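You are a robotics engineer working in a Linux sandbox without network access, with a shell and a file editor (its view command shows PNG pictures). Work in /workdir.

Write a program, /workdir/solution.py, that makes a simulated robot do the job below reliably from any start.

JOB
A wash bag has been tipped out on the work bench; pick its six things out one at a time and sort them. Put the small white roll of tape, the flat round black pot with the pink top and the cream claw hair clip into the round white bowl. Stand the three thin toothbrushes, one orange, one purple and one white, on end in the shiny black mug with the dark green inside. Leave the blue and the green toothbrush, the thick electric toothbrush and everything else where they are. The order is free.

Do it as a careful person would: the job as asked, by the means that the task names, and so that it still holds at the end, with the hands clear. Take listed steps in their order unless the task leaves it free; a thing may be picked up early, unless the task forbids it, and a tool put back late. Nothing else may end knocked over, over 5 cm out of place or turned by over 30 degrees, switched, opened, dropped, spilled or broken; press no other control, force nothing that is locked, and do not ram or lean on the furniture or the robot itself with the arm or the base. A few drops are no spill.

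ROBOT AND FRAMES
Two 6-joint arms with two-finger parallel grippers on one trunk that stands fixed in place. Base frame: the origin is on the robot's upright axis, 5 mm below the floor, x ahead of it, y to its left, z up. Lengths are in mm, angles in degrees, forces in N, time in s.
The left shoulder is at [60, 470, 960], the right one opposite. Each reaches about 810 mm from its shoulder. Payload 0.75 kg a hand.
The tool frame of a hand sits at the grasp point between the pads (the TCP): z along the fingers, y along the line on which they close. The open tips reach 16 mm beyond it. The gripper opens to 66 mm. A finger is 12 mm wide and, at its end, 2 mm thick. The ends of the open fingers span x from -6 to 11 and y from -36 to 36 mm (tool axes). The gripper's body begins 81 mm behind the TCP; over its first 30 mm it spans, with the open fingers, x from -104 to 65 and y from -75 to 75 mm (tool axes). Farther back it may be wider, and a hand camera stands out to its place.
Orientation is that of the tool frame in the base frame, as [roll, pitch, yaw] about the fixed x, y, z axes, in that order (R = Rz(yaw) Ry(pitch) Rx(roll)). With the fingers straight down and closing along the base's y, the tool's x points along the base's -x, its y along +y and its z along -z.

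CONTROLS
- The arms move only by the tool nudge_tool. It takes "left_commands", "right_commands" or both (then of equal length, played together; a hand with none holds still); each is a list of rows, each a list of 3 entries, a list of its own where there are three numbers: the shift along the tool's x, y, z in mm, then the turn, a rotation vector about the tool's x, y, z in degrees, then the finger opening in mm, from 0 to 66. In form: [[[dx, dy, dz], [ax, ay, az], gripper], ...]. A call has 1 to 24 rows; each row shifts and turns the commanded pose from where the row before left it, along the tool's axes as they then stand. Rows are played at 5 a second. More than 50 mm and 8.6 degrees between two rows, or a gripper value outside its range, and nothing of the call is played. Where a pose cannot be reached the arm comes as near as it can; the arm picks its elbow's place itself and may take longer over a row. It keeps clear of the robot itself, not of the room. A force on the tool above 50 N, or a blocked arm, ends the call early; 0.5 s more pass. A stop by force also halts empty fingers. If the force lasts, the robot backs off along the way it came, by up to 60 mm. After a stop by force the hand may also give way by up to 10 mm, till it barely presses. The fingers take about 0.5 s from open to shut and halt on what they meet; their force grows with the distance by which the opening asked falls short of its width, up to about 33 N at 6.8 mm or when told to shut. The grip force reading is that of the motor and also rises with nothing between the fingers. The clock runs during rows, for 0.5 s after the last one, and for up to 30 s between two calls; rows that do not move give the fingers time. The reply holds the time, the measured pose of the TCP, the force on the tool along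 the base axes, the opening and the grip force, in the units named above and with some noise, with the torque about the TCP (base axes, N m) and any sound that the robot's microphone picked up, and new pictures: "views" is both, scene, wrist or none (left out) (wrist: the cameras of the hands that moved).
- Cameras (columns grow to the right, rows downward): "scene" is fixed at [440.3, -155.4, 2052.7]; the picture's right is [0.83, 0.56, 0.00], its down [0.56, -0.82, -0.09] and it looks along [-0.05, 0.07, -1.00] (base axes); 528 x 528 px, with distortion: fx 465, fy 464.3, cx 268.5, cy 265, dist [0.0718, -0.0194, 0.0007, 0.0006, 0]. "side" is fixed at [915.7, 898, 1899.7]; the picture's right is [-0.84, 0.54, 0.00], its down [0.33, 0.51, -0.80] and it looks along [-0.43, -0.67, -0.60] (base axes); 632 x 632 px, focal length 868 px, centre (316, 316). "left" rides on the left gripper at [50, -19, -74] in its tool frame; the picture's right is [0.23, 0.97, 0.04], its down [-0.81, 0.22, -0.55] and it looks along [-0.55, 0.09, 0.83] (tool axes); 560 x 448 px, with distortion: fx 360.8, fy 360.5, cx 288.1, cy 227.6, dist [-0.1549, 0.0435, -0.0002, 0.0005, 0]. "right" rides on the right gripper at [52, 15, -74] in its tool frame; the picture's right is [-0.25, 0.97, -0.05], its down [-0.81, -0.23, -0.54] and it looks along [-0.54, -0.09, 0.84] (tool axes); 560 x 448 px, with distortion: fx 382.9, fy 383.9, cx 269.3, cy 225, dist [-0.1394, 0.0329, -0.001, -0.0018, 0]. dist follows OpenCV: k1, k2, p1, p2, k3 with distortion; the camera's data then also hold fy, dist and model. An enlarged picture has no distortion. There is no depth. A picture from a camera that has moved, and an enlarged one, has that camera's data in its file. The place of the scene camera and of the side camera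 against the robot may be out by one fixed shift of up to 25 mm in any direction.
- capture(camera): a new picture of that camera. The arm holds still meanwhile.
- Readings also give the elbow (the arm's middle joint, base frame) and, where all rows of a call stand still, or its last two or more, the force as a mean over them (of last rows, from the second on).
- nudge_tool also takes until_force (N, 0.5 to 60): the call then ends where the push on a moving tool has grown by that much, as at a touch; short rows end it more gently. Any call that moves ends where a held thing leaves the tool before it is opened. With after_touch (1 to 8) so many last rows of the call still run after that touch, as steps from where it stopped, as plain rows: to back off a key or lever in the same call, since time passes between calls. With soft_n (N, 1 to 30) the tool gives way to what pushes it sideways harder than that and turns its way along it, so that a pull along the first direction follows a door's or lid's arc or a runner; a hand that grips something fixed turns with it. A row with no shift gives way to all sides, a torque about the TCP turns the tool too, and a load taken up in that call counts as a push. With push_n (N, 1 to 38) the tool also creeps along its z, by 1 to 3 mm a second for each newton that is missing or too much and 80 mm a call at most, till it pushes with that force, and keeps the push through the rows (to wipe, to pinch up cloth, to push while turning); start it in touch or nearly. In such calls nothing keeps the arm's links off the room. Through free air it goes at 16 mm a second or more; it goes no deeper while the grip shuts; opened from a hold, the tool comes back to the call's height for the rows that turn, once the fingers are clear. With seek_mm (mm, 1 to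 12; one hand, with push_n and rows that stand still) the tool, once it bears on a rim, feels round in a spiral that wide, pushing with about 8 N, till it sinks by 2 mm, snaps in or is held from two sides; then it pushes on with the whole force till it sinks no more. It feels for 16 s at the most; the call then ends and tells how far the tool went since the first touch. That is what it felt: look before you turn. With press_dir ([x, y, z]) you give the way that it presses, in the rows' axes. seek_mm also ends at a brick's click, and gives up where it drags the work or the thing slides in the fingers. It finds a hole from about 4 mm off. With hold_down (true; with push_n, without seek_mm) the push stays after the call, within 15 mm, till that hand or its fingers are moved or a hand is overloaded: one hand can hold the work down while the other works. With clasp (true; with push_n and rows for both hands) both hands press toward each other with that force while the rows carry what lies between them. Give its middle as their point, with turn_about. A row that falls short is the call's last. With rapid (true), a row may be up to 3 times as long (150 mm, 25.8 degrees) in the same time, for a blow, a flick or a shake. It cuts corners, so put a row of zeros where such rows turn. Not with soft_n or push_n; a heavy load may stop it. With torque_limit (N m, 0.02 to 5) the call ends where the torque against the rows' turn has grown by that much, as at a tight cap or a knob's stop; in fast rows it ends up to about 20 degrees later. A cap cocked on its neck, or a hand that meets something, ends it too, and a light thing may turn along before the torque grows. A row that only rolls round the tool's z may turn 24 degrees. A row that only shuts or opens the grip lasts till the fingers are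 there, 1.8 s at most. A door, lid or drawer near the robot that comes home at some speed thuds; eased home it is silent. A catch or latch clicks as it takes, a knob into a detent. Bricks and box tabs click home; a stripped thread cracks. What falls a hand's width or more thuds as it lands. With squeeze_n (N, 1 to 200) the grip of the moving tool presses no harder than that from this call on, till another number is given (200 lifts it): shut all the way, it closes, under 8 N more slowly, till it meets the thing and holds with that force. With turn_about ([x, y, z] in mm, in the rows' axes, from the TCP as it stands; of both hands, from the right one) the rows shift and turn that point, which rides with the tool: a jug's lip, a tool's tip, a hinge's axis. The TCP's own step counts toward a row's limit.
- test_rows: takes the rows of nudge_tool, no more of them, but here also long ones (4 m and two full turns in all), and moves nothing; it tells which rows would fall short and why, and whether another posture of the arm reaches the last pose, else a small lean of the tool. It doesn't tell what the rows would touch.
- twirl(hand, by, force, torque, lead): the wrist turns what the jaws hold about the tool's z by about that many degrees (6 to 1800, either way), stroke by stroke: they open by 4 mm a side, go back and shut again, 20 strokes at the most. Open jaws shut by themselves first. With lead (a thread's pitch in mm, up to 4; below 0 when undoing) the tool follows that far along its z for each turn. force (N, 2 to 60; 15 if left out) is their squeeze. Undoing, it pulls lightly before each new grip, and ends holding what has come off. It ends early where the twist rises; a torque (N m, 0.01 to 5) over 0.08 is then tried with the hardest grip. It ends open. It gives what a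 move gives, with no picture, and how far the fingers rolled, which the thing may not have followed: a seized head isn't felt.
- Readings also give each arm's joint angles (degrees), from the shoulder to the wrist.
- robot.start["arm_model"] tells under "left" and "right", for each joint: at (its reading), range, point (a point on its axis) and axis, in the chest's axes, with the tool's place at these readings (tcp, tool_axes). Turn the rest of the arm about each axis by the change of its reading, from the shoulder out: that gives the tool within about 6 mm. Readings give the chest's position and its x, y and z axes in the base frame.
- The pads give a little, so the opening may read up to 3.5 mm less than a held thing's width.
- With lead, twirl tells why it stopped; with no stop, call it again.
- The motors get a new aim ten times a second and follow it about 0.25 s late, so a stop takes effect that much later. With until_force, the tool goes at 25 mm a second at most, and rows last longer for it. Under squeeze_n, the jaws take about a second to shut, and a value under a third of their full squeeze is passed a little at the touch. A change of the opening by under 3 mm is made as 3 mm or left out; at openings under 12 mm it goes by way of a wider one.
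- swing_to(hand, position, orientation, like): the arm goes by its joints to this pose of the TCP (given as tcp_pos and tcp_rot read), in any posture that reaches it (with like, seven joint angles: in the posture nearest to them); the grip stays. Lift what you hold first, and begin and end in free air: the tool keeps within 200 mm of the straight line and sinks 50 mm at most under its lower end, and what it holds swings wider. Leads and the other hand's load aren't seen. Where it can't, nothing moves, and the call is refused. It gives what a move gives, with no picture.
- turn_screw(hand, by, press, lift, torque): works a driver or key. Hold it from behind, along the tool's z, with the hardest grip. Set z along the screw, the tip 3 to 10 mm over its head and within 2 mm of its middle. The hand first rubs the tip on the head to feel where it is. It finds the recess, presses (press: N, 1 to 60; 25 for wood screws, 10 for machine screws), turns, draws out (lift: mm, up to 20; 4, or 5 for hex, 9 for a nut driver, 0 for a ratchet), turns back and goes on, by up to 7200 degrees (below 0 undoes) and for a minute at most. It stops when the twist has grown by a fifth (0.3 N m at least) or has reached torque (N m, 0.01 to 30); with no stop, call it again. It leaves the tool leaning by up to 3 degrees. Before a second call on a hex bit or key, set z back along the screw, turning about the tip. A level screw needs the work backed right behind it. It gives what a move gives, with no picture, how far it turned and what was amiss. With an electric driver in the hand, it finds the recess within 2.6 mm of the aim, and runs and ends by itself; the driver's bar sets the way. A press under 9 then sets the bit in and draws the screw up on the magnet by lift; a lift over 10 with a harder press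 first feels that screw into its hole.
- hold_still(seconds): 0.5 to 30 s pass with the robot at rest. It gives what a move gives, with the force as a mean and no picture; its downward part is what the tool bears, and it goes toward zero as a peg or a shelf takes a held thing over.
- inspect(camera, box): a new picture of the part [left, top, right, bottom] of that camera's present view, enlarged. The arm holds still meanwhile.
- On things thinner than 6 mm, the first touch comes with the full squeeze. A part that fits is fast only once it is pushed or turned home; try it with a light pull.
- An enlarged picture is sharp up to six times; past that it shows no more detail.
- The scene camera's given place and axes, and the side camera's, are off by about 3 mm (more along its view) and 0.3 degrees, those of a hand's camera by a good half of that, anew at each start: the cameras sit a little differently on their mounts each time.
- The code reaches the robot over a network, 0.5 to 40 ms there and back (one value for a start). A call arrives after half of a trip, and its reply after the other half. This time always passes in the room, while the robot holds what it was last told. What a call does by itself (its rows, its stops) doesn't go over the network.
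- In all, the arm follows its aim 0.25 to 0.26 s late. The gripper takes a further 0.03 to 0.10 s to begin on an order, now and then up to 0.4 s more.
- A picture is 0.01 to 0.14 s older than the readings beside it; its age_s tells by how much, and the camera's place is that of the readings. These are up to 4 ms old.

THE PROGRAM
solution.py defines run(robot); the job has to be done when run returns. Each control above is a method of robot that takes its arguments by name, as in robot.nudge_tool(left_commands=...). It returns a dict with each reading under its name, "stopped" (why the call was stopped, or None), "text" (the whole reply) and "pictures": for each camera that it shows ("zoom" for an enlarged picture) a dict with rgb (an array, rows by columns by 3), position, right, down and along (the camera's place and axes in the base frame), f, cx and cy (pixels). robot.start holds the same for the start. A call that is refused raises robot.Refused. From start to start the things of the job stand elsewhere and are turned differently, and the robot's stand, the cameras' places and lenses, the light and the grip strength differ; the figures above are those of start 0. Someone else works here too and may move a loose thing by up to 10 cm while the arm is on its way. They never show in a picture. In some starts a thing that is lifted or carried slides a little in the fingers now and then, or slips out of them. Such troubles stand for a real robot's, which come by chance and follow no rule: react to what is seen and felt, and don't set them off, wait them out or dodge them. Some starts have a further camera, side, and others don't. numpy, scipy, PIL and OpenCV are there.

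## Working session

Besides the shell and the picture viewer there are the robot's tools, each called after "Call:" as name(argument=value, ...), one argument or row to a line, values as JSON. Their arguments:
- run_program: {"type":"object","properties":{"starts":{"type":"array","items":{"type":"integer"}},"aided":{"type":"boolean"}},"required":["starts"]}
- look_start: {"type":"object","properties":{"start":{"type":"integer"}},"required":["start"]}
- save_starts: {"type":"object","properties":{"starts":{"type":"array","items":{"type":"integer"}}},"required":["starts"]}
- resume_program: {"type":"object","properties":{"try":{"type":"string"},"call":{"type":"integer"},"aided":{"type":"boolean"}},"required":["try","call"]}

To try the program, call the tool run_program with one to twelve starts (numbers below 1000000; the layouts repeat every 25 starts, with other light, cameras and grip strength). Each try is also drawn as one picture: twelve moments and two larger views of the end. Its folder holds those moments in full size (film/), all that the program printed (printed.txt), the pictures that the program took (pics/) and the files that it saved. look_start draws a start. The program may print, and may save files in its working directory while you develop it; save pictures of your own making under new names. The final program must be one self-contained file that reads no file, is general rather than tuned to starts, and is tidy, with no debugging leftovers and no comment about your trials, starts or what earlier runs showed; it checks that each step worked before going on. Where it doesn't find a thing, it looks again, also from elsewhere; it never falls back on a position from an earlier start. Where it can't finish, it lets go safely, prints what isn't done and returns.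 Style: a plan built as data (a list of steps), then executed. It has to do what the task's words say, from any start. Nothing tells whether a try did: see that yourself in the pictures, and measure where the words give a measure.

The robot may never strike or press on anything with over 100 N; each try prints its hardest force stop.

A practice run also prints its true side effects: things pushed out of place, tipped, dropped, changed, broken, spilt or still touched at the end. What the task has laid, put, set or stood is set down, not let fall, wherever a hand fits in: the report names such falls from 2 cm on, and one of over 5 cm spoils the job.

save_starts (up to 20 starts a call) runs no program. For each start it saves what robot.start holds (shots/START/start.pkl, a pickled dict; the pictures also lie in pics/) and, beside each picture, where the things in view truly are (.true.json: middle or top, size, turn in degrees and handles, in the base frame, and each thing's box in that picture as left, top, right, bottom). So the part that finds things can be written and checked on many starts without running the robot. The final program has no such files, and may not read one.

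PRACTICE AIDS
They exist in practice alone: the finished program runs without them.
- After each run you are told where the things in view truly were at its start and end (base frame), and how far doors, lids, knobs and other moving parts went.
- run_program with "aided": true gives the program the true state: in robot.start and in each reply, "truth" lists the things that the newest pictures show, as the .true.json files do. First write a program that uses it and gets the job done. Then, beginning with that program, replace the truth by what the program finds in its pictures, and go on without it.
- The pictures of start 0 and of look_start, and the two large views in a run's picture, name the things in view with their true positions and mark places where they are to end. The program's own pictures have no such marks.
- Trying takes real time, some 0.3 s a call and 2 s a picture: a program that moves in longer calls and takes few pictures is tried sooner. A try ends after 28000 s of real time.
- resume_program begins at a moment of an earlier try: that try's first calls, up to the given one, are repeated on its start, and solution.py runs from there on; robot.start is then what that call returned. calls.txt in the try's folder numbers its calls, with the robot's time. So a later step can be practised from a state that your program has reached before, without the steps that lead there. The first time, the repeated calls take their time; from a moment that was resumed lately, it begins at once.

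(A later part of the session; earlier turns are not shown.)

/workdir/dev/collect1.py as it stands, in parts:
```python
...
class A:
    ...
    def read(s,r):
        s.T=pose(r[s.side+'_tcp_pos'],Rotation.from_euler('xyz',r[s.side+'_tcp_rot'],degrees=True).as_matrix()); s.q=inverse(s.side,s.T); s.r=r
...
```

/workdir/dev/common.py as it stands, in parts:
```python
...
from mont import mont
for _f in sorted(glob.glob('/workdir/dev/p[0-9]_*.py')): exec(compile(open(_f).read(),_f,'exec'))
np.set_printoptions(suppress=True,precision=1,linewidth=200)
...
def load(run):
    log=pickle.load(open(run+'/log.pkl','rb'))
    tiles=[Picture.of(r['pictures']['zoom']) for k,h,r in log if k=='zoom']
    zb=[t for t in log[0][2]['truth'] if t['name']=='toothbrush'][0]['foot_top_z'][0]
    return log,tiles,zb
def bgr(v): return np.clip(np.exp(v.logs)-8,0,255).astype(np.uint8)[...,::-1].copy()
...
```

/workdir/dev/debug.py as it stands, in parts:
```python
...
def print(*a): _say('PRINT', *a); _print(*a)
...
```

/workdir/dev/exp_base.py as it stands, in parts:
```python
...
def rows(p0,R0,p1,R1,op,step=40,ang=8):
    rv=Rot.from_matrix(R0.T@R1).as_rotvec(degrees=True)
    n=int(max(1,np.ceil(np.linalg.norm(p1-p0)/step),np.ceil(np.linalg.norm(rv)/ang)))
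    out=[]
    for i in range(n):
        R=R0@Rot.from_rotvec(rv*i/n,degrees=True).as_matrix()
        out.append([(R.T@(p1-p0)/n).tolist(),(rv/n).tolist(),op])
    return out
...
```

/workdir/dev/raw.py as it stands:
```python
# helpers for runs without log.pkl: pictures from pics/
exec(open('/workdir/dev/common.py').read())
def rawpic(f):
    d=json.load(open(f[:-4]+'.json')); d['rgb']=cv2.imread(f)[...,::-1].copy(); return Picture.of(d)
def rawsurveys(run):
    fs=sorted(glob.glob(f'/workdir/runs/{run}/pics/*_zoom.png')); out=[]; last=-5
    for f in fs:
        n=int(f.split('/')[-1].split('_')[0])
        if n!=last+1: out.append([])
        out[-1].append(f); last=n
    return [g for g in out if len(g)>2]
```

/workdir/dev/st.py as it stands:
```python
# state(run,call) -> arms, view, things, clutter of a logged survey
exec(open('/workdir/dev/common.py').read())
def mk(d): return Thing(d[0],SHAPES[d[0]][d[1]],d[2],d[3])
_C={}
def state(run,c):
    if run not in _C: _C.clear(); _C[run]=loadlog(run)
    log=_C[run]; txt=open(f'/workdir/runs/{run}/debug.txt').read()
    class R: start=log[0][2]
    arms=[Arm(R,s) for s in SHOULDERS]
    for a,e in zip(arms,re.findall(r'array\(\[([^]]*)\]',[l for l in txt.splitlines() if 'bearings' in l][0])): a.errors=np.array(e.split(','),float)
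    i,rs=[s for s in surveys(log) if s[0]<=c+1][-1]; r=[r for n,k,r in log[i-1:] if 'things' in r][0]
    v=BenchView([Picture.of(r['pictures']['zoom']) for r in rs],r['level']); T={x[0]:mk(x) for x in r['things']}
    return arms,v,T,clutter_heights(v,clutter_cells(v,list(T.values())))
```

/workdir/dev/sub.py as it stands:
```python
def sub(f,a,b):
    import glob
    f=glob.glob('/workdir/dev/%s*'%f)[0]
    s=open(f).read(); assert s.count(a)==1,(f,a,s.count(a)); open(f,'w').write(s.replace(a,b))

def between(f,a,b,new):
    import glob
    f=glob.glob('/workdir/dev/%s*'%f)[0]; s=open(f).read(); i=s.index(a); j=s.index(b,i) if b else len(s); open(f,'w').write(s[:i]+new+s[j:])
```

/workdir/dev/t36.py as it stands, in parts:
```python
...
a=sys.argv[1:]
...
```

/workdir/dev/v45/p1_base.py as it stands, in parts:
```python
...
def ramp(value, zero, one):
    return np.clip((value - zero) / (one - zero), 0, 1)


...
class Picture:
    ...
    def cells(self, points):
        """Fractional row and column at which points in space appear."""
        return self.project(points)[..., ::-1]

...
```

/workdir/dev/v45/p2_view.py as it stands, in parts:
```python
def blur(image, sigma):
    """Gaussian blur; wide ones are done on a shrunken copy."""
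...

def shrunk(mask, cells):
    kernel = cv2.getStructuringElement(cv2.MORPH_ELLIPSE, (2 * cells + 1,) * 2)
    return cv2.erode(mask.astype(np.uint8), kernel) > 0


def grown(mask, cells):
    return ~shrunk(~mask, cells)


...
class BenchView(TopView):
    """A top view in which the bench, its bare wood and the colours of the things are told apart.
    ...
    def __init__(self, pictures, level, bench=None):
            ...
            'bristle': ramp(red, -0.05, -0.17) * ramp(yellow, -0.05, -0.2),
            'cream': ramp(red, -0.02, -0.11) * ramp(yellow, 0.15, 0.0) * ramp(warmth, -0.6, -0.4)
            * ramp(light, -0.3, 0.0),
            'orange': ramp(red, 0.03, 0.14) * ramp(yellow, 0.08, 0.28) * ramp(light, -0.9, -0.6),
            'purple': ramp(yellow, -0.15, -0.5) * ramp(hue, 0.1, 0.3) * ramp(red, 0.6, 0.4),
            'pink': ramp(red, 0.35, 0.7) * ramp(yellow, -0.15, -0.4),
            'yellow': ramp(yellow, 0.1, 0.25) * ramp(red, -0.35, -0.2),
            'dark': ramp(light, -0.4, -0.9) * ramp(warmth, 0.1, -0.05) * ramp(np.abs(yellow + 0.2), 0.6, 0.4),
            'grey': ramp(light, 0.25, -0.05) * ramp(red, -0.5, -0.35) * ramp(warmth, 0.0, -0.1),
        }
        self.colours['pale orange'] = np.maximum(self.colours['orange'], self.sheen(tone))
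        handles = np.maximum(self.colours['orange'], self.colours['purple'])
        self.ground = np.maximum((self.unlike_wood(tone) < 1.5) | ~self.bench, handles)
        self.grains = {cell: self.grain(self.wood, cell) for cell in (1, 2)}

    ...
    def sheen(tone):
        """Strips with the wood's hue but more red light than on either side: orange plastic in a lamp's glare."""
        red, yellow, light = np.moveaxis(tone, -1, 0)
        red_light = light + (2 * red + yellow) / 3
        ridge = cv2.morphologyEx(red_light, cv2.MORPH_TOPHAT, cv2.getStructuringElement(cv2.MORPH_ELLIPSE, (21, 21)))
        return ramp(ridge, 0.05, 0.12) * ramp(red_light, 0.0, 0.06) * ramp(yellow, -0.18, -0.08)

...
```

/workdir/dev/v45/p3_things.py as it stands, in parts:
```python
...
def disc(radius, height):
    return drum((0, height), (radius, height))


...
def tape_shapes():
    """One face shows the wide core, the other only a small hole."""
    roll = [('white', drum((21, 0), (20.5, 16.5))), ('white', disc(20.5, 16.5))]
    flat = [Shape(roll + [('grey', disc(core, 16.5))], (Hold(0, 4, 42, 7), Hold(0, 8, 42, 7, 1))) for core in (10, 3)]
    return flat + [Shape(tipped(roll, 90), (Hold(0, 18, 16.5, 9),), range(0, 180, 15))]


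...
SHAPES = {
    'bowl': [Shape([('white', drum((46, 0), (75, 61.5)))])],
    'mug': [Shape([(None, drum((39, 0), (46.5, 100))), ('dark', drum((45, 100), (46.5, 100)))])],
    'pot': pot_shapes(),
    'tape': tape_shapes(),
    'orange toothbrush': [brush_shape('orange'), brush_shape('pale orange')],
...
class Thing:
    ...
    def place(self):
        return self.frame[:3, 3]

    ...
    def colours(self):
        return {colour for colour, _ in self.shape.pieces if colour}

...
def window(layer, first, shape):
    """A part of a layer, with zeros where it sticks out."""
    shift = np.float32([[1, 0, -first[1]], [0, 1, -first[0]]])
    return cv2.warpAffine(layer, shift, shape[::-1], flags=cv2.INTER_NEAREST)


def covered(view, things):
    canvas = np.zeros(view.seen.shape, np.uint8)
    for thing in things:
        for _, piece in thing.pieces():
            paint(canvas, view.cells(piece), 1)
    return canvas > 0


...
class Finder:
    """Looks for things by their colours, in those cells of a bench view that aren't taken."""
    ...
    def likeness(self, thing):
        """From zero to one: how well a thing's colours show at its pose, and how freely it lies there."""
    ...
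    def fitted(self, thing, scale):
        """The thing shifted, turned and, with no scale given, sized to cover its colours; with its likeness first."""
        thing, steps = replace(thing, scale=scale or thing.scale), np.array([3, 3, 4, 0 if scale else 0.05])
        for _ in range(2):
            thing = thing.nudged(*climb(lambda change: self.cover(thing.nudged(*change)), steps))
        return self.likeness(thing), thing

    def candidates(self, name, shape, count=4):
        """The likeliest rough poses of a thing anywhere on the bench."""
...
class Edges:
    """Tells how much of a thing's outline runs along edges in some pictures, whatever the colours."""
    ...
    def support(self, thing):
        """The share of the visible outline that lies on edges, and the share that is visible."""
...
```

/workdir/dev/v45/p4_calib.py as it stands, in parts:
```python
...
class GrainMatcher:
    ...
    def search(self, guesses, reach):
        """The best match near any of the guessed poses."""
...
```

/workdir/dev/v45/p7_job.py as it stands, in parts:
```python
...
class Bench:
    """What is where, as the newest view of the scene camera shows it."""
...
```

View /tmp/a.png

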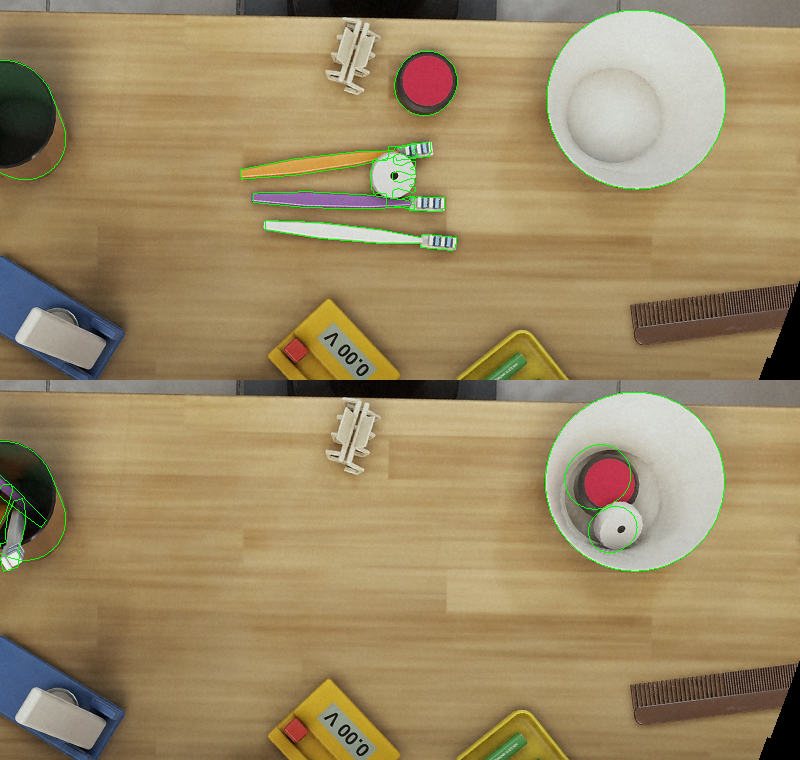

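```bash
cd /workdir; cat dev/t36.py dev/t40.py dev/t41.py; cat > dev/t47.py <<'E'
exec(open('/workdir/dev/st.py').read())
arms,v,T,cl=state(sys.argv[1],int(sys.argv[2]))
sure=[T[n] for n in T if n not in('tape','clip')]
F=Finder(v,grown(covered(v,sure),1))
for name in ('tape','clip'):
    for i,sh in enumerate(SHAPES[name]):
        for g in F.candidates(name,sh):
            s,t=F.fitted(g,None); print(name,i,'%.2f'%s,t.place,'%.2f'%t.scale)
sl=np.s_[90:560,380:720]
ims=[bgr(v)[sl]]+[cv2.cvtColor((np.clip(x[sl],0,1)*255).astype(np.uint8),cv2.COLOR_GRAY2BGR) for x in (v.colours['cream'],v.colours['white'],v.colours['grey'],v.ground,v.wood*1.0)]
cv2.imwrite('/tmp/a.png',np.vstack([np.hstack(ims[:3]),np.hstack(ims[3:])]))
E
OMP_NUM_THREADS=1 python3 dev/t47.py 028_start509 32
```

```text
# t36.py RUN call name : likeness of all candidates per shape at a survey
exec(open('/workdir/dev/common.py').read())
def mk(d): return Thing(d[0],SHAPES[d[0]][d[1]],d[2],d[3])
a=sys.argv[1:]
for run,c,name in zip(a[::3],a[1::3],a[2::3]):
    name=[n for n in SHAPES if n.startswith(name)][0]
    log=loadlog(run); i,rs=min(surveys(log),key=lambda s:abs(s[0]-int(c)))
    r=[r for n,k,r in log[i-1:] if 'things' in r][0]
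    v=BenchView([Picture.of(r['pictures']['zoom']) for r in rs],r['level'])
    F=Finder(v,grown(covered(v,[mk(x) for x in r['things'] if x[0]!=name]),1))
    for k,sh in enumerate(SHAPES[name]):
        fs=sorted((F.fitted(g,None) for g in F.candidates(name,sh)),key=lambda f:-f[0])[:3]
        print(run,c,name[:4],k,['%.2f %s s%.2f c%.0f'%(s,t.place[:2].round(),t.scale,F.cover(t)) for s,t in fs])
# t40.py [starts..] : Bench on the low-res start picture of each shot, against the truth
exec(open('/workdir/dev/common.py').read())
NAMES={'tape':'tape roll','bowl':'washing bowl','pot':'gel pot','clip':'hair clip','mug':'tooth mug'}
def shot(s):
    st=pickle.load(open(f'/workdir/shots/{s}/start.pkl','rb')); tr=json.load(open(f'/workdir/shots/{s}/pics/000_scene.true.json'))['things']
    lv=min(t['foot_top_z'][0] for t in tr if t['name'] in('toothbrush','washing bowl','tooth mug'))
    return BenchView([Picture.of(st['pictures']['scene'])],lv),tr
def check(B,tr,tol=30):
    out=[]
    for n in SHAPES:
        c=[t for t in tr if t['name']==NAMES.get(n,'toothbrush')]
        th=B.loose.get(n)
        if th is None: out.append(f'{n[:4]}:MISSING({len(c)})'); continue
        F=Finder(B.view,grown(covered(B.view,B.things(without=n)),1)); l=F.likeness(th)
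        d=min([np.hypot(*(th.place[:2]-t['centre'][:2])) for t in c]+[999])
        if d>tol or l<.7: out.append('%s:d%.0f l%.2f'%(n[:4],d,l))
    return out
if __name__=='__main__':
    for s in sys.argv[1:] or sorted(int(d.split('/')[-1]) for d in glob.glob('/workdir/shots/*')):
        v,tr=shot(s); o=check(Bench(v),tr)
        if o: print(s,*o,flush=True)
exec(open('/workdir/dev/raw.py').read())
n='orange toothbrush'; ims=[]
def show(tag,v,others=()):
    F=Finder(v,grown(covered(v,others),1)); out=[]; best=None
    for sh in SHAPES[n]:
        fs=sorted((F.fitted(x,None) for x in F.candidates(n,sh)),key=lambda f:-f[0])
        out.append(['%.2f %s s%.2f'%(s,t.place[:2].round(1),t.scale) for s,t in fs[:2]]); best=fs[0][1] if fs else best
    print(tag,*out,flush=True)
    r0,c0=(v.cells(best.place)-(55,120)).astype(int); sl=np.s_[r0:r0+110,c0:c0+240]
    g3=lambda a:np.repeat((a[sl]*255).astype(np.uint8)[...,None],3,2)
    ims.append(np.hstack([bgr(v)[sl],g3(v.colours['orange']),g3(v.colours['pale orange'])]))
for s,lv,ks in ((402,904,(0,6,-1)),(401,816,(0,)),(403,895,(0,)),(404,832,(0,)),(406,834,(0,)),(407,886,(0,)),(408,822,(0,)),(410,915,(0,))):
    S=rawsurveys(f'020_start{s}')
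    for k in ks: show((s,k),BenchView([rawpic(f) for f in S[k]],lv))
cv2.imwrite('/tmp/a.png',np.vstack(ims))
tape 0 0.22 [ 633.8 -113.6  908.3] 0.85
tape 0 0.30 [457.5 -67.7 908.3] 0.98
tape 0 0.14 [ 622.3 -123.3  908.3] 0.82
tape 0 0.21 [ 633.9 -114.   908.3] 0.82
tape 1 0.47 [457.5 -68.7 908.3] 1.03
tape 1 0.00 [ 623.3 -125.3  908.3] 0.82
tape 1 0.00 [ 641.7 -103.   908.3] 0.82
tape 1 0.17 [695.7 191.8 908.3] 0.82
tape 2 0.14 [ 610.4 -408.8  908.3] 1.22
tape 2 0.44 [460.1 -74.2 908.3] 1.22
tape 2 0.40 [741.  186.9 908.3] 0.82
tape 2 0.45 [ 693.2 -234.6  908.3] 0.97
clip 0 0.62 [462.4 -65.7 908.3] 1.00
clip 0 0.36 [ 618.7 -393.2  908.3] 1.22
clip 0 0.38 [ 619.4 -393.8  908.3] 1.22
clip 0 0.63 [ 340.1 -109.2  908.3] 1.11
clip 1 0.62 [459.7 -69.9 908.3] 1.06
clip 1 0.25 [ 615.1 -394.4  908.3] 1.22
clip 1 0.17 [ 617.6 -396.3  908.3] 1.22
clip 1 0.43 [ 336.2 -106.5  908.3] 0.94
```

View /tmp/a.png

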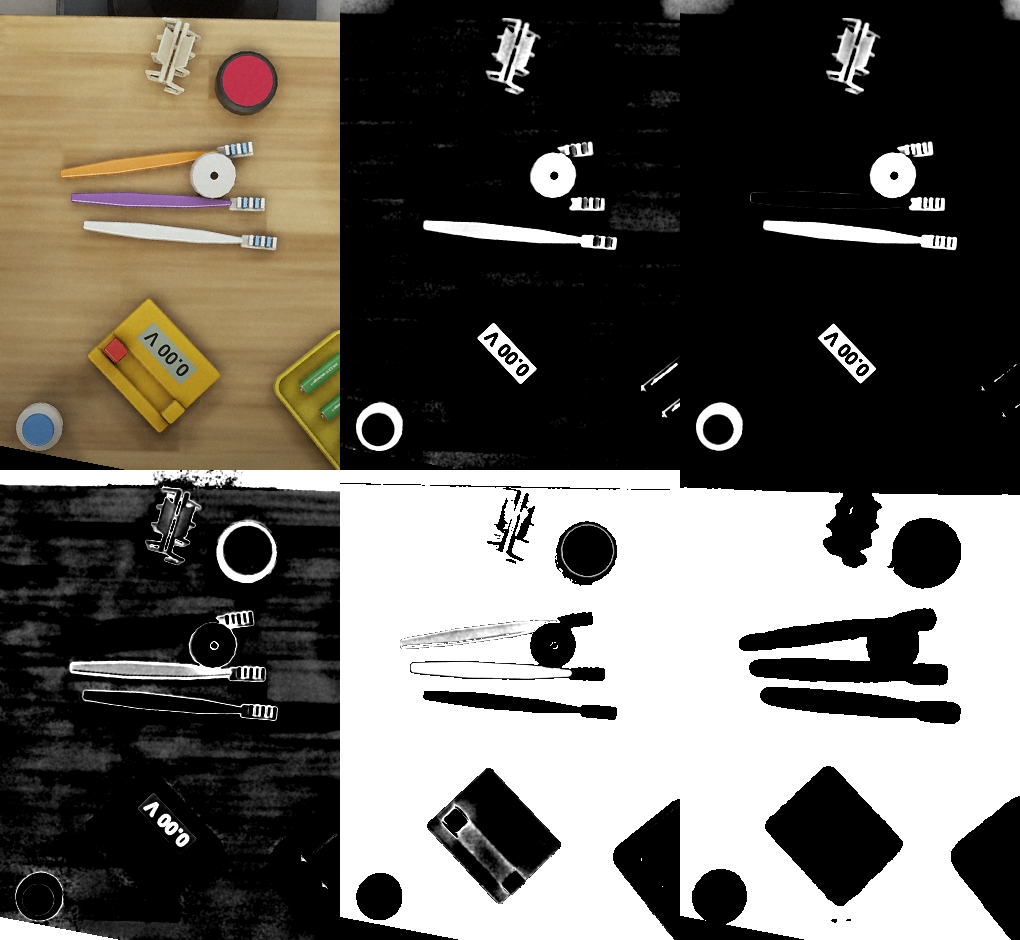

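```bash
cd /workdir; ls runs/027_start509; ls runs | tr '\n' ' '; ls shots | tr '\n' ' '; cat dev/t35.py | head -60
```

```text
calls.txt
film
film.png
pics
printed.txt
solution.py
003_start0 004_start0 004_start4 005_start0 006_start1 006_start13 006_start16 006_start2 006_start20 006_start24 006_start36 006_start6 007_start13 007_start6 008_start0 008_start1 008_start2 008_start3 008_start4 008_start5 008_start7 008_start8 009_start14 009_start18 009_start5 009_start7 010_start10 010_start11 010_start12 010_start15 010_start16 010_start17 010_start19 010_start20 010_start21 010_start22 010_start23 010_start9 011_start12 012_start0 012_start10 012_start12 012_start16 012_start20 012_start21 012_start3 012_start9 013_start101 013_start102 013_start104 013_start105 013_start106 013_start108 013_start113 013_start124 014_start207 014_start211 014_start214 014_start215 014_start217 014_start218 014_start219 014_start222 015_start218 016_start101 016_start104 016_start12 016_start16 016_start207 016_start214 016_start218 016_start223 017_start101 017_start16 017_start214 017_start218 017_start219 017_start223 018_start300 018_start305 018_start309 018_start312 018_start316 018_start318 018_start321 018_start323 019_start300 020_start401 020_start402 020_start403 020_start404 020_start406 020_start407 020_start408 020_start410 023_start1012 023_start1019 023_start1020 023_start1026 023_start1037 023_start31 023_start34 023_start402 024_start1000 024_start1002 024_start1005 024_start1023 024_start1026 024_start34 025_start1008 025_start1026 026_start1008 026_start1026 027_start500 027_start505 027_start509 027_start511 027_start512 027_start513 027_start514 027_start515 028_start509 0 1 10 1000 1001 1002 1003 1004 1005 1006 1007 1008 1009 1010 1011 1012 1013 1014 1015 1016 1017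 1018 1019 1020 1021 1022 1023 1024 1025 1026 1027 1028 1029 1030 1031 1032 1033 1034 1035 1036 1037 1038 11 12 13 14 15 16 17 18 19 2 20 21 22 23 24 25 26 27 28 29 3 30 31 32 33 34 35 36 37 38 39 4 402 5 6 7 8 9 # refit clip model on hover pictures
exec(open('/workdir/dev/common.py').read())
import os
def mk(d): return Thing(d[0],SHAPES[d[0]][d[1]],d[2],d[3])
data=[]
for d in sorted(glob.glob('/workdir/runs/01[234]_*')):
    log=pickle.load(open(d+'/log.pkl','rb')); th=None; nm=''
    size=[t for t in log[0][2]['truth'] if t['name']=='hair clip'][0]['size']
    mv={int(m.group(1)):m.group(2) for l in open(d+'/debug.txt') for m in [re.match(r'\[(\d+) \d+s\] +MOVE (\w+)',l)] if m}
    for i,(n,k,r) in enumerate(log):
        if 'things' in r: th=[mk(x) for x in r['things'] if x[0]=='clip']
        if i in mv: nm=mv[i]; continue
        st=r.get('state')
        if st and nm=='clip' and not st['load']:
            nm=''; p=r['pictures'][st['side']]; p['rgb']=cv2.imdecode(p['rgb'],1)
            pic=masked(Picture(p,st['tool']@st['mount']),st['tool'],finger_pieces(r[st['side']+'_opening']))
            e=Edges(pic); t=e.snapped(th[0],4.5); s=e.support(t)
            if s[0]>.6 and s[1]>.6: data.append([e,replace(t,scale=sum(size)/124.5),t.scale,d[-8:]])
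print(len(data),np.array([d[2]/d[1].scale for d in data]).round(2).tolist())
def shape(p):
    bz,wy,wz,ky,kz,ey,wl,bl,x0,x1,rz=p
    half=[rib(0,bl,(1.2,bz),(5.8,bz)),rib(0,wl,(4,bz+1),(wy,wz))]
    for x in np.linspace(x0,x1,4): half+=[rib(x,2,(4,rz),(ky,kz)),rib(x,2,(ky,kz),(ey,2))]
    return Shape([('cream',q*(s,s,1)) for q in half for s in(-1,1)])
p=np.array([23,12,37,17,13,-7,14,27,-20.5,26.5,23.])
for it in range(4):
    sh=shape(p)
    for d in data:
        t=replace(d[1],shape=sh); d[1]=t.nudged(*climb(lambda c:d[0].support(t.nudged(*c))[0],np.array([1,1,2.])))
    f=lambda p:np.mean([d[0].support(replace(d[1],shape=s))[0] for s in [shape(p)] for d in data])
    best=f(p)
    for rep in range(2):
      for k in range(len(p)):
        for st in (1,-1,.4,-.4):
            q=p.copy(); q[k]+=st; v=f(q)
            if v>best: best,p=v,q
    print('%.3f'%best,p,flush=True)
```

```bash
cd /workdir && cat > dev/firsts.py <<'E'
# first surveys of all runs (one per start number) with the layout's truth
exec(open('/workdir/dev/raw.py').read())
import os
NAMES={'tape':'tape roll','bowl':'washing bowl','pot':'gel pot','clip':'hair clip','mug':'tooth mug'}
FIRSTS={}
for d in sorted(glob.glob('/workdir/runs/*_start*')):
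    run=d.split('/')[-1]; n=int(run[:3])
    if n>=8 and n not in(11,15,19) and rawsurveys(run): FIRSTS[int(run.split('start')[1])]=run
def truth_of(s):
    out={}
    for f in glob.glob(f'/workdir/shots/{s%25}/pics/*.true.json')+glob.glob(f'/workdir/shots/{1000+s%25}/pics/*.true.json'):
        for t in json.load(open(f))['things']: out.setdefault(t['name'],[]).append(t)
    return out
def first(s):
    run=FIRSTS[s]; tr=truth_of(s); f=f'/workdir/runs/{run}/debug.txt'
    m=re.search(r'level ([\d.]+)',open(f).read()) if os.path.exists(f) else None
    lv=float(m.group(1)) if m else tr['washing bowl'][0]['foot_top_z'][0]
    return BenchView([rawpic(f) for f in rawsurveys(run)[0]],lv),tr
def dist(th,tr): return min([np.hypot(*(th.place[:2]-t['centre'][:2])) for t in tr.get(NAMES.get(th.name,'toothbrush'),[])]+[999])
E
cat > dev/t48.py <<'E'
exec(open('/workdir/dev/firsts.py').read())
ss=sorted(FIRSTS,key=lambda s:(s%25,s))[int(sys.argv[1])::2]
for s in ss:
    v,tr=first(s); B=Bench(v)
    F=Finder(v,grown(covered(v,[t for n,t in B.loose.items() if n not in('tape','clip')]),1))
    line='%2d %4d'%(s%25,s)
    for name in ('tape','clip'):
        fits=[(i,)+F.fitted(g,None) for i,sh in enumerate(SHAPES[name]) for g in F.candidates(name,sh)]
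        other='clip' if name=='tape' else 'tape'
        kind=lambda t: 0 if dist(t,tr)<38 and dist(t,tr)<dist(replace(t,name=other),tr) else 1 if dist(replace(t,name=other),tr)<38 else 2
        line+=' | '+name
        for k in range(3):
            b=max([f for f in fits if kind(f[2])==k]+[(9,0,None)],key=lambda f:f[1]); line+=' %.2f/%d'%(b[1],b[0])
            if k==0 and b[2] is not None:
                im=bgr(v); r,c=v.cells(b[2].place+b[2].height/2*Z).astype(int); crop=cv2.resize(window(im,(r-50,c-50),(100,100)),None,fx=2,fy=2)
                m=cv2.resize(window(covered(v,[b[2]]).astype(np.uint8),(r-50,c-50),(100,100)),None,fx=2,fy=2,interpolation=0)
                if name=='clip': cv2.drawContours(crop,cv2.findContours(m,1,1)[0],-1,(0,160,0),1)
                cv2.putText(crop,'%d %.2f'%(s,b[1]),(2,12),0,.45,(0,0,255)); cv2.imwrite(f'/tmp/f_{name}_{s%25:02d}_{s}.png',crop)
    print(line,flush=True)
E
rm -f /tmp/f_*; (OMP_NUM_THREADS=1 python3 dev/t48.py 0 > /tmp/o0 2>&1 &  OMP_NUM_THREADS=1 python3 dev/t48.py 1 > /tmp/o1 2>&1; wait); sort -n /tmp/o0 /tmp/o1
```

```text
 0    0 | tape 0.94/0 0.27/0 0.49/2 | clip 0.84/0 0.48/1 0.54/0
 0  300 | tape 0.69/0 0.27/1 0.48/2 | clip 0.85/0 0.00/9 0.55/0
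 0  500 | tape 0.92/0 0.36/1 0.54/2 | clip 0.86/0 0.44/1 0.56/0
 0 1000 | tape 0.90/0 0.00/9 0.46/2 | clip 0.81/0 0.00/9 0.47/0
 1    1 | tape 0.98/0 0.00/9 0.50/2 | clip 0.80/0 0.53/0 0.39/0
 1  101 | tape 0.94/0 0.36/1 0.55/2 | clip 0.89/0 0.52/1 0.46/0
 1  401 | tape 0.93/0 0.31/1 0.30/2 | clip 0.81/0 0.47/1 0.48/0
 1 1026 | tape 0.83/0 0.28/1 0.55/2 | clip 0.70/0 0.64/0 0.46/0
 2    2 | tape 0.87/0 0.28/0 0.32/0 | clip 0.80/0 0.00/9 0.39/0
 2  102 | tape 0.82/0 0.30/1 0.36/2 | clip 0.73/0 0.00/9 0.56/0
 2  402 | tape 0.72/0 0.39/2 0.45/0 | clip 0.78/0 0.00/9 0.54/1
 2 1002 | tape 0.84/0 0.40/1 0.57/2 | clip 0.84/0 0.00/9 0.52/0
 3    3 | tape 0.88/0 0.00/9 0.44/2 | clip 0.86/0 0.00/9 0.45/0
 3  403 | tape 0.96/0 0.00/9 0.32/2 | clip 0.87/0 0.00/9 0.55/0
 4    4 | tape 0.77/0 0.40/1 0.49/2 | clip 0.83/0 0.00/9 0.41/0
 4  104 | tape 0.76/0 0.39/1 0.44/2 | clip 0.81/0 0.00/9 0.45/0
 4  404 | tape 0.79/0 0.41/1 0.50/2 | clip 0.84/0 0.00/9 0.42/0
 5    5 | tape 0.83/0 0.31/0 0.44/2 | clip 0.82/0 0.00/9 0.24/0
 5  105 | tape 0.76/0 0.40/1 0.00/9 | clip 0.87/0 0.62/0 0.00/9
 5  305 | tape 0.76/0 0.40/1 0.38/2 | clip 0.88/0 0.00/9 0.56/0
 5  505 | tape 0.74/0 0.40/1 0.46/2 | clip 0.84/0 0.00/9 0.43/0
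 5 1005 | tape 0.76/0 0.30/0 0.47/2 | clip 0.86/0 0.65/0 0.72/0
 6   31 | tape 0.89/0 0.25/0 0.46/1 | clip 0.69/0 0.00/9 0.53/0
 6  106 | tape 0.90/0 0.44/1 0.50/2 | clip 0.88/0 0.00/9 0.37/0
 6  406 | tape 0.97/0 0.37/1 0.38/2 | clip 0.74/0 0.00/9 0.49/0
 7    7 | tape 0.71/0 0.40/1 0.37/2 | clip 0.85/0 0.00/9 0.49/0
 7  207 | tape 0.52/0 0.40/1 0.34/2 | clip 0.87/0 0.00/9 0.65/0
 7  407 | tape 0.68/0 0.27/0 0.35/2 | clip 0.69/0 0.00/9 0.50/0
 8    8 | tape 0.62/0 0.38/1 0.39/2 | clip 0.83/0 0.00/9 0.63/1
 8  108 | tape 0.65/0 0.35/1 0.36/2 | clip 0.74/0 0.00/9 0.56/0
 8  408 | tape 0.73/0 0.42/1 0.56/2 | clip 0.85/0 0.00/9 0.55/0
 8 1008 | tape 0.67/0 0.29/1 0.56/2 | clip 0.86/0 0.00/9 0.54/0
 9    9 | tape 0.88/0 0.18/1 0.38/2 | clip 0.66/0 0.00/9 0.57/0
 9   34 | tape 0.74/1 0.00/9 0.33/2 | clip 0.82/0 0.72/0 0.59/0
 9  309 | tape 0.68/1 0.00/9 0.39/2 | clip 0.77/0 0.68/0 0.54/0
 9  509 | tape 0.45/2 0.00/9 0.45/2 | clip 0.64/0 0.63/1 0.37/0
10   10 | tape 0.78/0 0.44/1 0.28/2 | clip 0.87/0 0.00/9 0.54/1
10  410 | tape 0.84/0 0.37/1 0.43/2 | clip 0.73/0 0.52/1 0.48/1
11   11 | tape 0.96/0 0.17/1 0.37/2 | clip 0.82/0 0.00/9 0.51/0
11  211 | tape 0.91/0 0.35/1 0.39/2 | clip 0.85/0 0.00/9 0.67/1
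11  511 | tape 0.91/0 0.41/1 0.57/2 | clip 0.84/0 0.00/9 0.49/0
12   12 | tape 0.53/2 0.36/0 0.47/2 | clip 0.67/0 0.00/9 0.30/0
12  312 | tape 0.00/9 0.00/9 0.64/2 | clip 0.00/9 0.00/9 0.88/0
12  512 | tape 0.00/9 0.00/9 0.74/0 | clip 0.00/9 0.00/9 0.82/0
12 1012 | tape 0.48/0 0.30/0 0.48/2 | clip 0.78/0 0.00/9 0.52/0
12 1037 | tape 0.64/0 0.36/1 0.28/0 | clip 0.84/0 0.00/9 0.55/1
13  113 | tape 0.93/0 0.32/1 0.52/2 | clip 0.82/0 0.00/9 0.52/0
13  513 | tape 0.88/0 0.00/9 0.60/2 | clip 0.74/0 0.00/9 0.54/1
14   14 | tape 0.70/0 0.31/1 0.31/2 | clip 0.86/0 0.00/9 0.59/1
14  214 | tape 0.73/0 0.00/9 0.42/2 | clip 0.84/0 0.00/9 0.56/0
14  514 | tape 0.66/0 0.32/1 0.58/2 | clip 0.87/0 0.00/9 0.54/0
15   15 | tape 0.78/0 0.35/1 0.35/2 | clip 0.81/0 0.00/9 0.53/0
15  215 | tape 0.84/0 0.33/1 0.37/2 | clip 0.81/0 0.00/9 0.55/1
15  515 | tape 0.61/2 0.39/1 0.35/2 | clip 0.86/0 0.00/9 0.61/0
16   16 | tape 0.69/0 0.00/9 0.34/0 | clip 0.75/0 0.00/9 0.41/1
16  316 | tape 0.73/0 0.00/9 0.38/2 | clip 0.74/0 0.00/9 0.50/0
17   17 | tape 0.96/0 0.40/0 0.39/2 | clip 0.71/0 0.00/9 0.62/1
17  217 | tape 0.90/0 0.26/1 0.27/2 | clip 0.85/0 0.65/0 0.55/0
18   18 | tape 0.71/0 0.31/1 0.33/2 | clip 0.75/0 0.00/9 0.53/0
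18  218 | tape 0.81/0 0.00/9 0.39/2 | clip 0.74/0 0.00/9 0.40/0
18  318 | tape 0.77/0 0.37/1 0.30/2 | clip 0.78/0 0.00/9 0.55/1
19   19 | tape 0.82/0 0.30/1 0.35/2 | clip 0.80/0 0.00/9 0.56/1
19  219 | tape 0.86/0 0.30/0 0.48/2 | clip 0.71/0 0.00/9 0.45/0
19 1019 | tape 0.80/0 0.28/0 0.35/2 | clip 0.79/0 0.00/9 0.53/0
20   20 | tape 0.82/0 0.46/1 0.31/2 | clip 0.84/0 0.00/9 0.49/1
20 1020 | tape 0.64/2 0.18/1 0.30/2 | clip 0.76/0 0.00/9 0.63/1
21   21 | tape 0.83/0 0.29/1 0.35/2 | clip 0.78/0 0.00/9 0.69/0
21  321 | tape 0.84/0 0.35/1 0.17/2 | clip 0.83/0 0.00/9 0.57/1
22   22 | tape 0.76/0 0.00/9 0.53/2 | clip 0.83/0 0.00/9 0.48/0
22  222 | tape 0.75/0 0.37/1 0.37/2 | clip 0.88/0 0.00/9 0.55/0
23   23 | tape 0.76/0 0.00/9 0.16/0 | clip 0.81/0 0.00/9 0.58/1
23  223 | tape 0.79/2 0.19/1 0.44/2 | clip 0.81/0 0.68/0 0.62/1
23  323 | tape 0.94/0 0.33/1 0.17/0 | clip 0.84/0 0.00/9 0.60/1
23 1023 | tape 0.92/0 0.40/1 0.57/2 | clip 0.84/0 0.46/0 0.70/0
24  124 | tape 0.77/0 0.33/1 0.33/2 | clip 0.86/0 0.00/9 0.71/0
```

```bash
cd /workdir; python3 - <<'E'
import cv2,glob,numpy as np
for n in('tape','clip'):
    fs=sorted(glob.glob(f'/tmp/f_{n}_*')); 
    if n=='clip': fs=[f for f in fs if int(f.split('_')[-1][:-4]) in (1026,102,31,406,407,108,9,34,309,509,410,12,513,16,17,218,219,101,305,222,0,1,2,3)]; w=200;c=6
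    else: w=110;c=11
    ims=[cv2.resize(cv2.imread(f),(w,w),interpolation=cv2.INTER_AREA) for f in fs]; ims+=[ims[0]*0]*(-len(ims)%c)
    cv2.imwrite(f'/tmp/{n}.png',np.vstack([np.hstack(ims[i:i+c]) for i in range(0,len(ims),c)]))
E
```

```text
(no output)
```

View /tmp/tape.png

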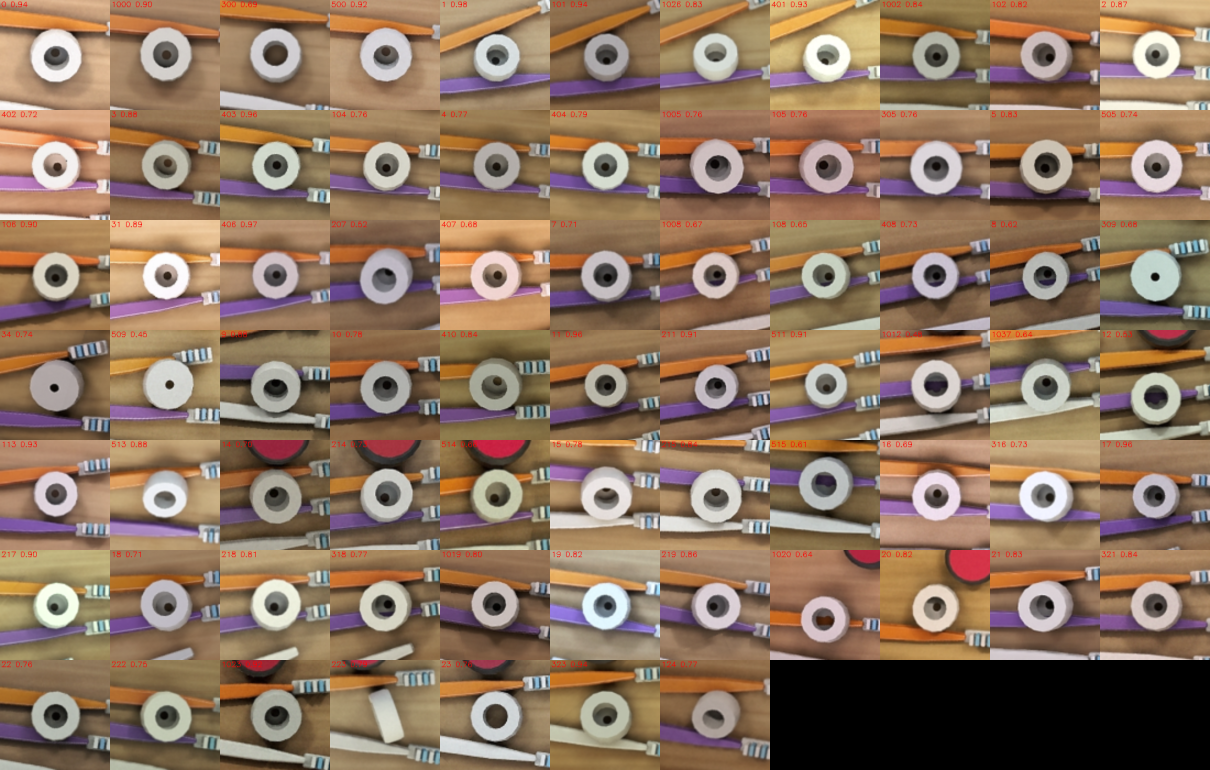

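View /tmp/clip.png

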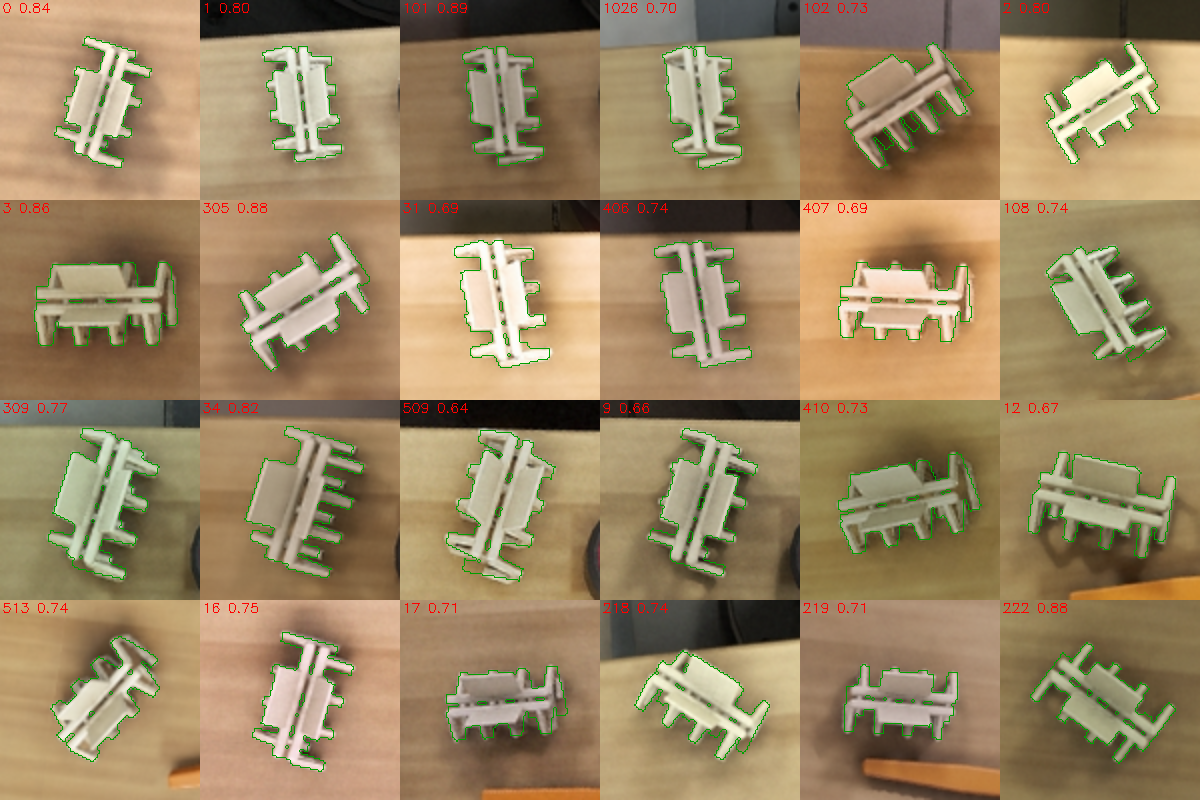

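```bash
cd /workdir && ls dev/p*.py && python3 - <<'E'
exec(open('dev/sub.py').read())
import glob
def which(s): return [f.split('/')[-1][:2] for f in sorted(glob.glob('dev/p[0-9]_*.py')) if s in open(f).read()][0]
def rep(a,b): sub(which(a),a,b)
rep("""            'grey': ramp(light, 0.25, -0.05) * ramp(red, -0.5, -0.35) * ramp(warmth, 0.0, -0.1),
""","""            'hollow': ramp(ridges(-light, 14), 0.06, 0.2) * ramp(red, -0.5, -0.35),
""")
rep("""        ridge = cv2.morphologyEx(red_light, cv2.MORPH_TOPHAT, cv2.getStructuringElement(cv2.MORPH_ELLIPSE, (21, 21)))
        return ramp(ridge, 0.05, 0.12)""","""        return ramp(ridges(red_light, 10), 0.05, 0.12)""")
rep("""def shrunk(mask, cells):
    kernel = cv2.getStructuringElement(cv2.MORPH_ELLIPSE, (2 * cells + 1,) * 2)
    return cv2.erode(mask.astype(np.uint8), kernel) > 0
""",'''def spot(radius):
    return cv2.getStructuringElement(cv2.MORPH_ELLIPSE, (2 * radius + 1,) * 2)


def ridges(layer, radius):
    """By how much those parts of a layer that are too narrow for a spot stand above their surroundings."""
    return cv2.morphologyEx(layer, cv2.MORPH_TOPHAT, spot(radius))


def shrunk(mask, cells):
    return cv2.erode(mask.astype(np.uint8), spot(cells)) > 0
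''')
rep("('grey', disc(core","('hollow', disc(core")
E
grep -n "spot\b\|spots" dev/p[0-9]_*.py | head -20
cat > dev/t49.py <<'E'
exec(open('/workdir/dev/firsts.py').read())
ss=sorted(FIRSTS,key=lambda s:(s%25,s))[int(sys.argv[1])::2]; rows=[]
def kern(w):
    def k(mask):
        halo = grown(mask, w) & ~binary_fill_holes(grown(mask, 1))
        return (mask / max(mask.sum(), 1) - halo / max(halo.sum(), 1)).astype(np.float32)
    return k
for s in ss:
    v,tr=first(s); B=Bench(v)
    if s in(312,512): tr=truth_of(14)
    taken=grown(covered(v,[t for n,t in B.loose.items() if n not in('tape','clip')]),1)
    E=Edges(); E.layers=[(v,v.seen.astype(np.float32),[np.ascontiguousarray(x) for x in np.gradient(blur(v.logs,.7),axis=(0,1))])]
    for name in ('tape','clip'):
        F=Finder(v,taken&~((v.colours['hollow']>.5)&(name=='tape')))
        lay=v.colours['white' if name=='tape' else 'cream']
        E2=Edges(); E2.layers=[(v,v.seen.astype(np.float32),[np.ascontiguousarray(np.repeat(x[...,None],3,2))*.15 for x in np.gradient(blur(lay,.7),axis=(0,1))])]
        other='clip' if name=='tape' else 'tape'
        kind=lambda t: 0 if dist(t,tr)<48 and dist(t,tr)<dist(replace(t,name=other),tr) else 1 if dist(replace(t,name=other),tr)<48 else 2
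        for i,sh in enumerate(SHAPES[name]):
            for g in F.candidates(name,sh):
                contrast_kernel=kern(8); l,t=F.fitted(g,None); contrast_kernel=kern(4); l4=F.likeness(t); contrast_kernel=kern(8)
                rows.append((s,name,i,kind(t),l,l4,E.support(t)[0],E2.support(t)[0],t.scale,*t.place[:2]))
pickle.dump(rows,open(f'/tmp/rows{sys.argv[1]}.pkl','wb'))
E
cat > dev/t50.py <<'E'
import pickle,numpy as np
np.set_printoptions(precision=2,suppress=True,linewidth=200)
R=pickle.load(open('/tmp/rows0.pkl','rb'))+pickle.load(open('/tmp/rows1.pkl','rb'))
for name in('tape','clip'):
    ss=sorted({r[0] for r in R})
    T=[max([r for r in R if r[0]==s and r[1]==name and r[3]==0],key=lambda r:r[4]) for s in ss]
    for k,f in enumerate(('like8','like4','edge','edge2')):
        print(name,f,'true',np.percentile([r[4+k] for r in T],[0,3,10,50]),*['| false%d %s'%(i,np.percentile([r[4+k] for r in R if r[1]==name and r[3] and r[2]==i and r[4]>.35]+[0],[50,90,97,100])) for i in range(3 if name=='tape' else 2)])
    print('  weakest',[(r[0],r[2],np.round(r[4:8],2).tolist()) for r in sorted(T,key=lambda r:r[4])[:6]])
    print('  unusual',[(r[0],r[2],np.round(r[4:8],2).tolist()) for r in T if r[2]])
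    print('  falsest',[(r[0],r[2],r[3],np.round(r[4:9],2).tolist(),np.round(r[9:]).tolist()) for r in sorted([r for r in R if r[1]==name and r[3]],key=lambda r:-r[4])[:6]])
E
(OMP_NUM_THREADS=1 python3 dev/t49.py 0 > /tmp/o0 2>&1 &  OMP_NUM_THREADS=1 python3 dev/t49.py 1 > /tmp/o1 2>&1; wait); cat /tmp/o0 /tmp/o1; python3 dev/t50.py
```

```text
dev/p1_base.py
dev/p2_view.py
dev/p3_things.py
dev/p4_calib.py
dev/p5_arm.py
dev/p6_plan.py
dev/p7_job.py
dev/pics.py
dev/p2_view.py:19:def spot(radius):
dev/p2_view.py:24:    """By how much those parts of a layer that are too narrow for a spot stand above their surroundings."""
dev/p2_view.py:25:    return cv2.morphologyEx(layer, cv2.MORPH_TOPHAT, spot(radius))
dev/p2_view.py:29:    return cv2.erode(mask.astype(np.uint8), spot(cells)) > 0
dev/p6_plan.py:135:    spots = np.vstack([np.zeros(3), circle(room, count=8), circle(room + 9, count=8)])
dev/p6_plan.py:137:    spot, yaw, tip = combinations(range(len(spots)), range(0, 360, 30), range(len(tips)))
dev/p6_plan.py:138:    frames = pose(bowl.place + spots[spot]) @ turn(Z, yaw) @ tips[tip]
dev/p6_plan.py:142:    return pose(np.outer(rise, Z)) @ frames, (rise - FLOOR) / 10 + 0.6 * (spot == 0) + 0.5 * (tip > 0)
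dev/p6_plan.py:206:    spots = bench_goals(thing, terrain)
dev/p6_plan.py:208:    if len(spots) and least < min(move.cost for move in moves):
dev/p6_plan.py:209:        visits = {arm: efforts(arm, terrain, spots, grasps.frames, opening, 1.0) for arm in arms}
dev/p6_plan.py:211:        onward += RELAY_COST + np.linalg.norm(spots[:, :3, 3] - thing.place, axis=1) / 400
dev/p6_plan.py:212:        moves += [cheapest(arm, visits[arm] + onward[:, None], spots, None) for arm in arms]
dev/p6_plan.py:222:    spots = np.concatenate([[move.thing.frame], bench_goals(move.thing, terrain)])
dev/p6_plan.py:223:    costs = efforts(move.arm, terrain, spots, move.grasp[None], move.opening)[:, 0]
dev/p6_plan.py:225:    best = np.argmin(costs + np.linalg.norm(spots[:, :3, 3] - move.arm.tool[:3, 3], axis=1) / 400)
dev/p6_plan.py:226:    return replace(move, goal=spots[best], container=None)
tape like8 true [0.68 0.73 0.77 0.87] | false0 [0.37 0.42 0.44 0.46] | false1 [0.38 0.43 0.45 0.47] | false2 [0.41 0.56 0.58 0.6 ]
tape like4 true [0.67 0.73 0.76 0.85] | false0 [0.34 0.42 0.44 0.45] | false1 [0.31 0.36 0.38 0.43] | false2 [0.39 0.49 0.54 0.56]
tape edge true [0.85 0.89 0.94 0.98] | false0 [0.68 0.77 0.79 0.81] | false1 [0.73 0.77 0.78 0.79] | false2 [0.65 0.85 0.88 0.89]
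tape edge2 true [0.5  0.6  0.64 0.79] | false0 [0.28 0.37 0.43 0.47] | false1 [0.31 0.38 0.46 0.49] | false2 [0.28 0.38 0.44 0.49]
  weakest [(1037, 0, [0.6800000071525574, 0.6700000166893005, 0.8799999952316284, 0.6100000143051147]), (513, 2, [0.69, 0.68, 0.85, 0.5]), (7, 0, [0.7300000190734863, 0.7300000190734863, 0.9900000095367432, 0.7900000214576721]), (108, 0, [0.7400000095367432, 0.7400000095367432, 0.9800000190734863, 0.8100000023841858]), (316, 0, [0.7400000095367432, 0.7300000190734863, 0.9900000095367432, 0.800000011920929]), (223, 2, [0.76, 0.76, 0.98, 0.76])]
  unusual [(34, 1, [0.8, 0.77, 0.96, 0.72]), (223, 2, [0.76, 0.76, 0.98, 0.76]), (309, 1, [0.78, 0.73, 0.97, 0.72]), (509, 1, [0.79, 0.75, 0.98, 0.76]), (513, 2, [0.69, 0.68, 0.85, 0.5])]
  falsest [(513, 2, 2, [0.6, 0.56, 0.58, 0.28, 1.12], [724.0, -406.0]), (514, 2, 2, [0.58, 0.54, 0.81, 0.36, 1.18], [471.0, -628.0]), (1023, 2, 2, [0.57, 0.55, 0.87, 0.31, 1.2], [741.0, -304.0]), (1002, 2, 2, [0.57, 0.5, 0.71, 0.26, 1.09], [749.0, -313.0]), (511, 2, 2, [0.57, 0.52, 0.62, 0.31, 1.0], [731.0, -145.0]), (408, 2, 2, [0.56, 0.49, 0.74, 0.27, 1.11], [703.0, -102.0])]
clip like8 true [0.64 0.67 0.72 0.82] | false0 [0.49 0.61 0.69 0.72] | false1 [0.48 0.6  0.63 0.67]
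clip like4 true [0.63 0.67 0.72 0.82] | false0 [0.41 0.51 0.63 0.66] | false1 [0.41 0.54 0.58 0.62]
clip edge true [0.84 0.86 0.89 0.92] | false0 [0.52 0.61 0.67 0.74] | false1 [0.53 0.63 0.66 0.71]
clip edge2 true [0.54 0.58 0.6  0.69] | false0 [0.17 0.22 0.24 0.33] | false1 [0.2  0.24 0.27 0.29]
  weakest [(509, 0, [0.6399999856948853, 0.6299999952316284, 0.8600000143051147, 0.5400000214576721]), (9, 0, [0.6600000262260437, 0.6600000262260437, 0.9100000262260437, 0.6000000238418579]), (12, 0, [0.6700000166893005, 0.6700000166893005, 0.9300000071525574, 0.6000000238418579]), (407, 0, [0.6899999976158142, 0.6899999976158142, 0.8999999761581421, 0.550000011920929]), (31, 0, [0.6899999976158142, 0.6899999976158142, 0.8999999761581421, 0.6100000143051147]), (1026, 0, [0.699999988079071, 0.6899999976158142, 0.9300000071525574, 0.6000000238418579])]
  unusual []
  falsest [(34, 0, 1, [0.72, 0.66, 0.69, 0.2, 1.09], [448.0, -85.0]), (1005, 0, 2, [0.72, 0.62, 0.69, 0.25, 0.92], [694.0, -27.0]), (124, 0, 2, [0.71, 0.57, 0.61, 0.22, 1.09], [571.0, -263.0]), (1023, 0, 2, [0.7, 0.57, 0.66, 0.15, 0.92], [744.0, -305.0]), (21, 0, 2, [0.69, 0.51, 0.53, 0.2, 1.22], [703.0, -245.0]), (223, 0, 1, [0.68, 0.65, 0.59, 0.22, 0.82], [518.0, -115.0])]
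```

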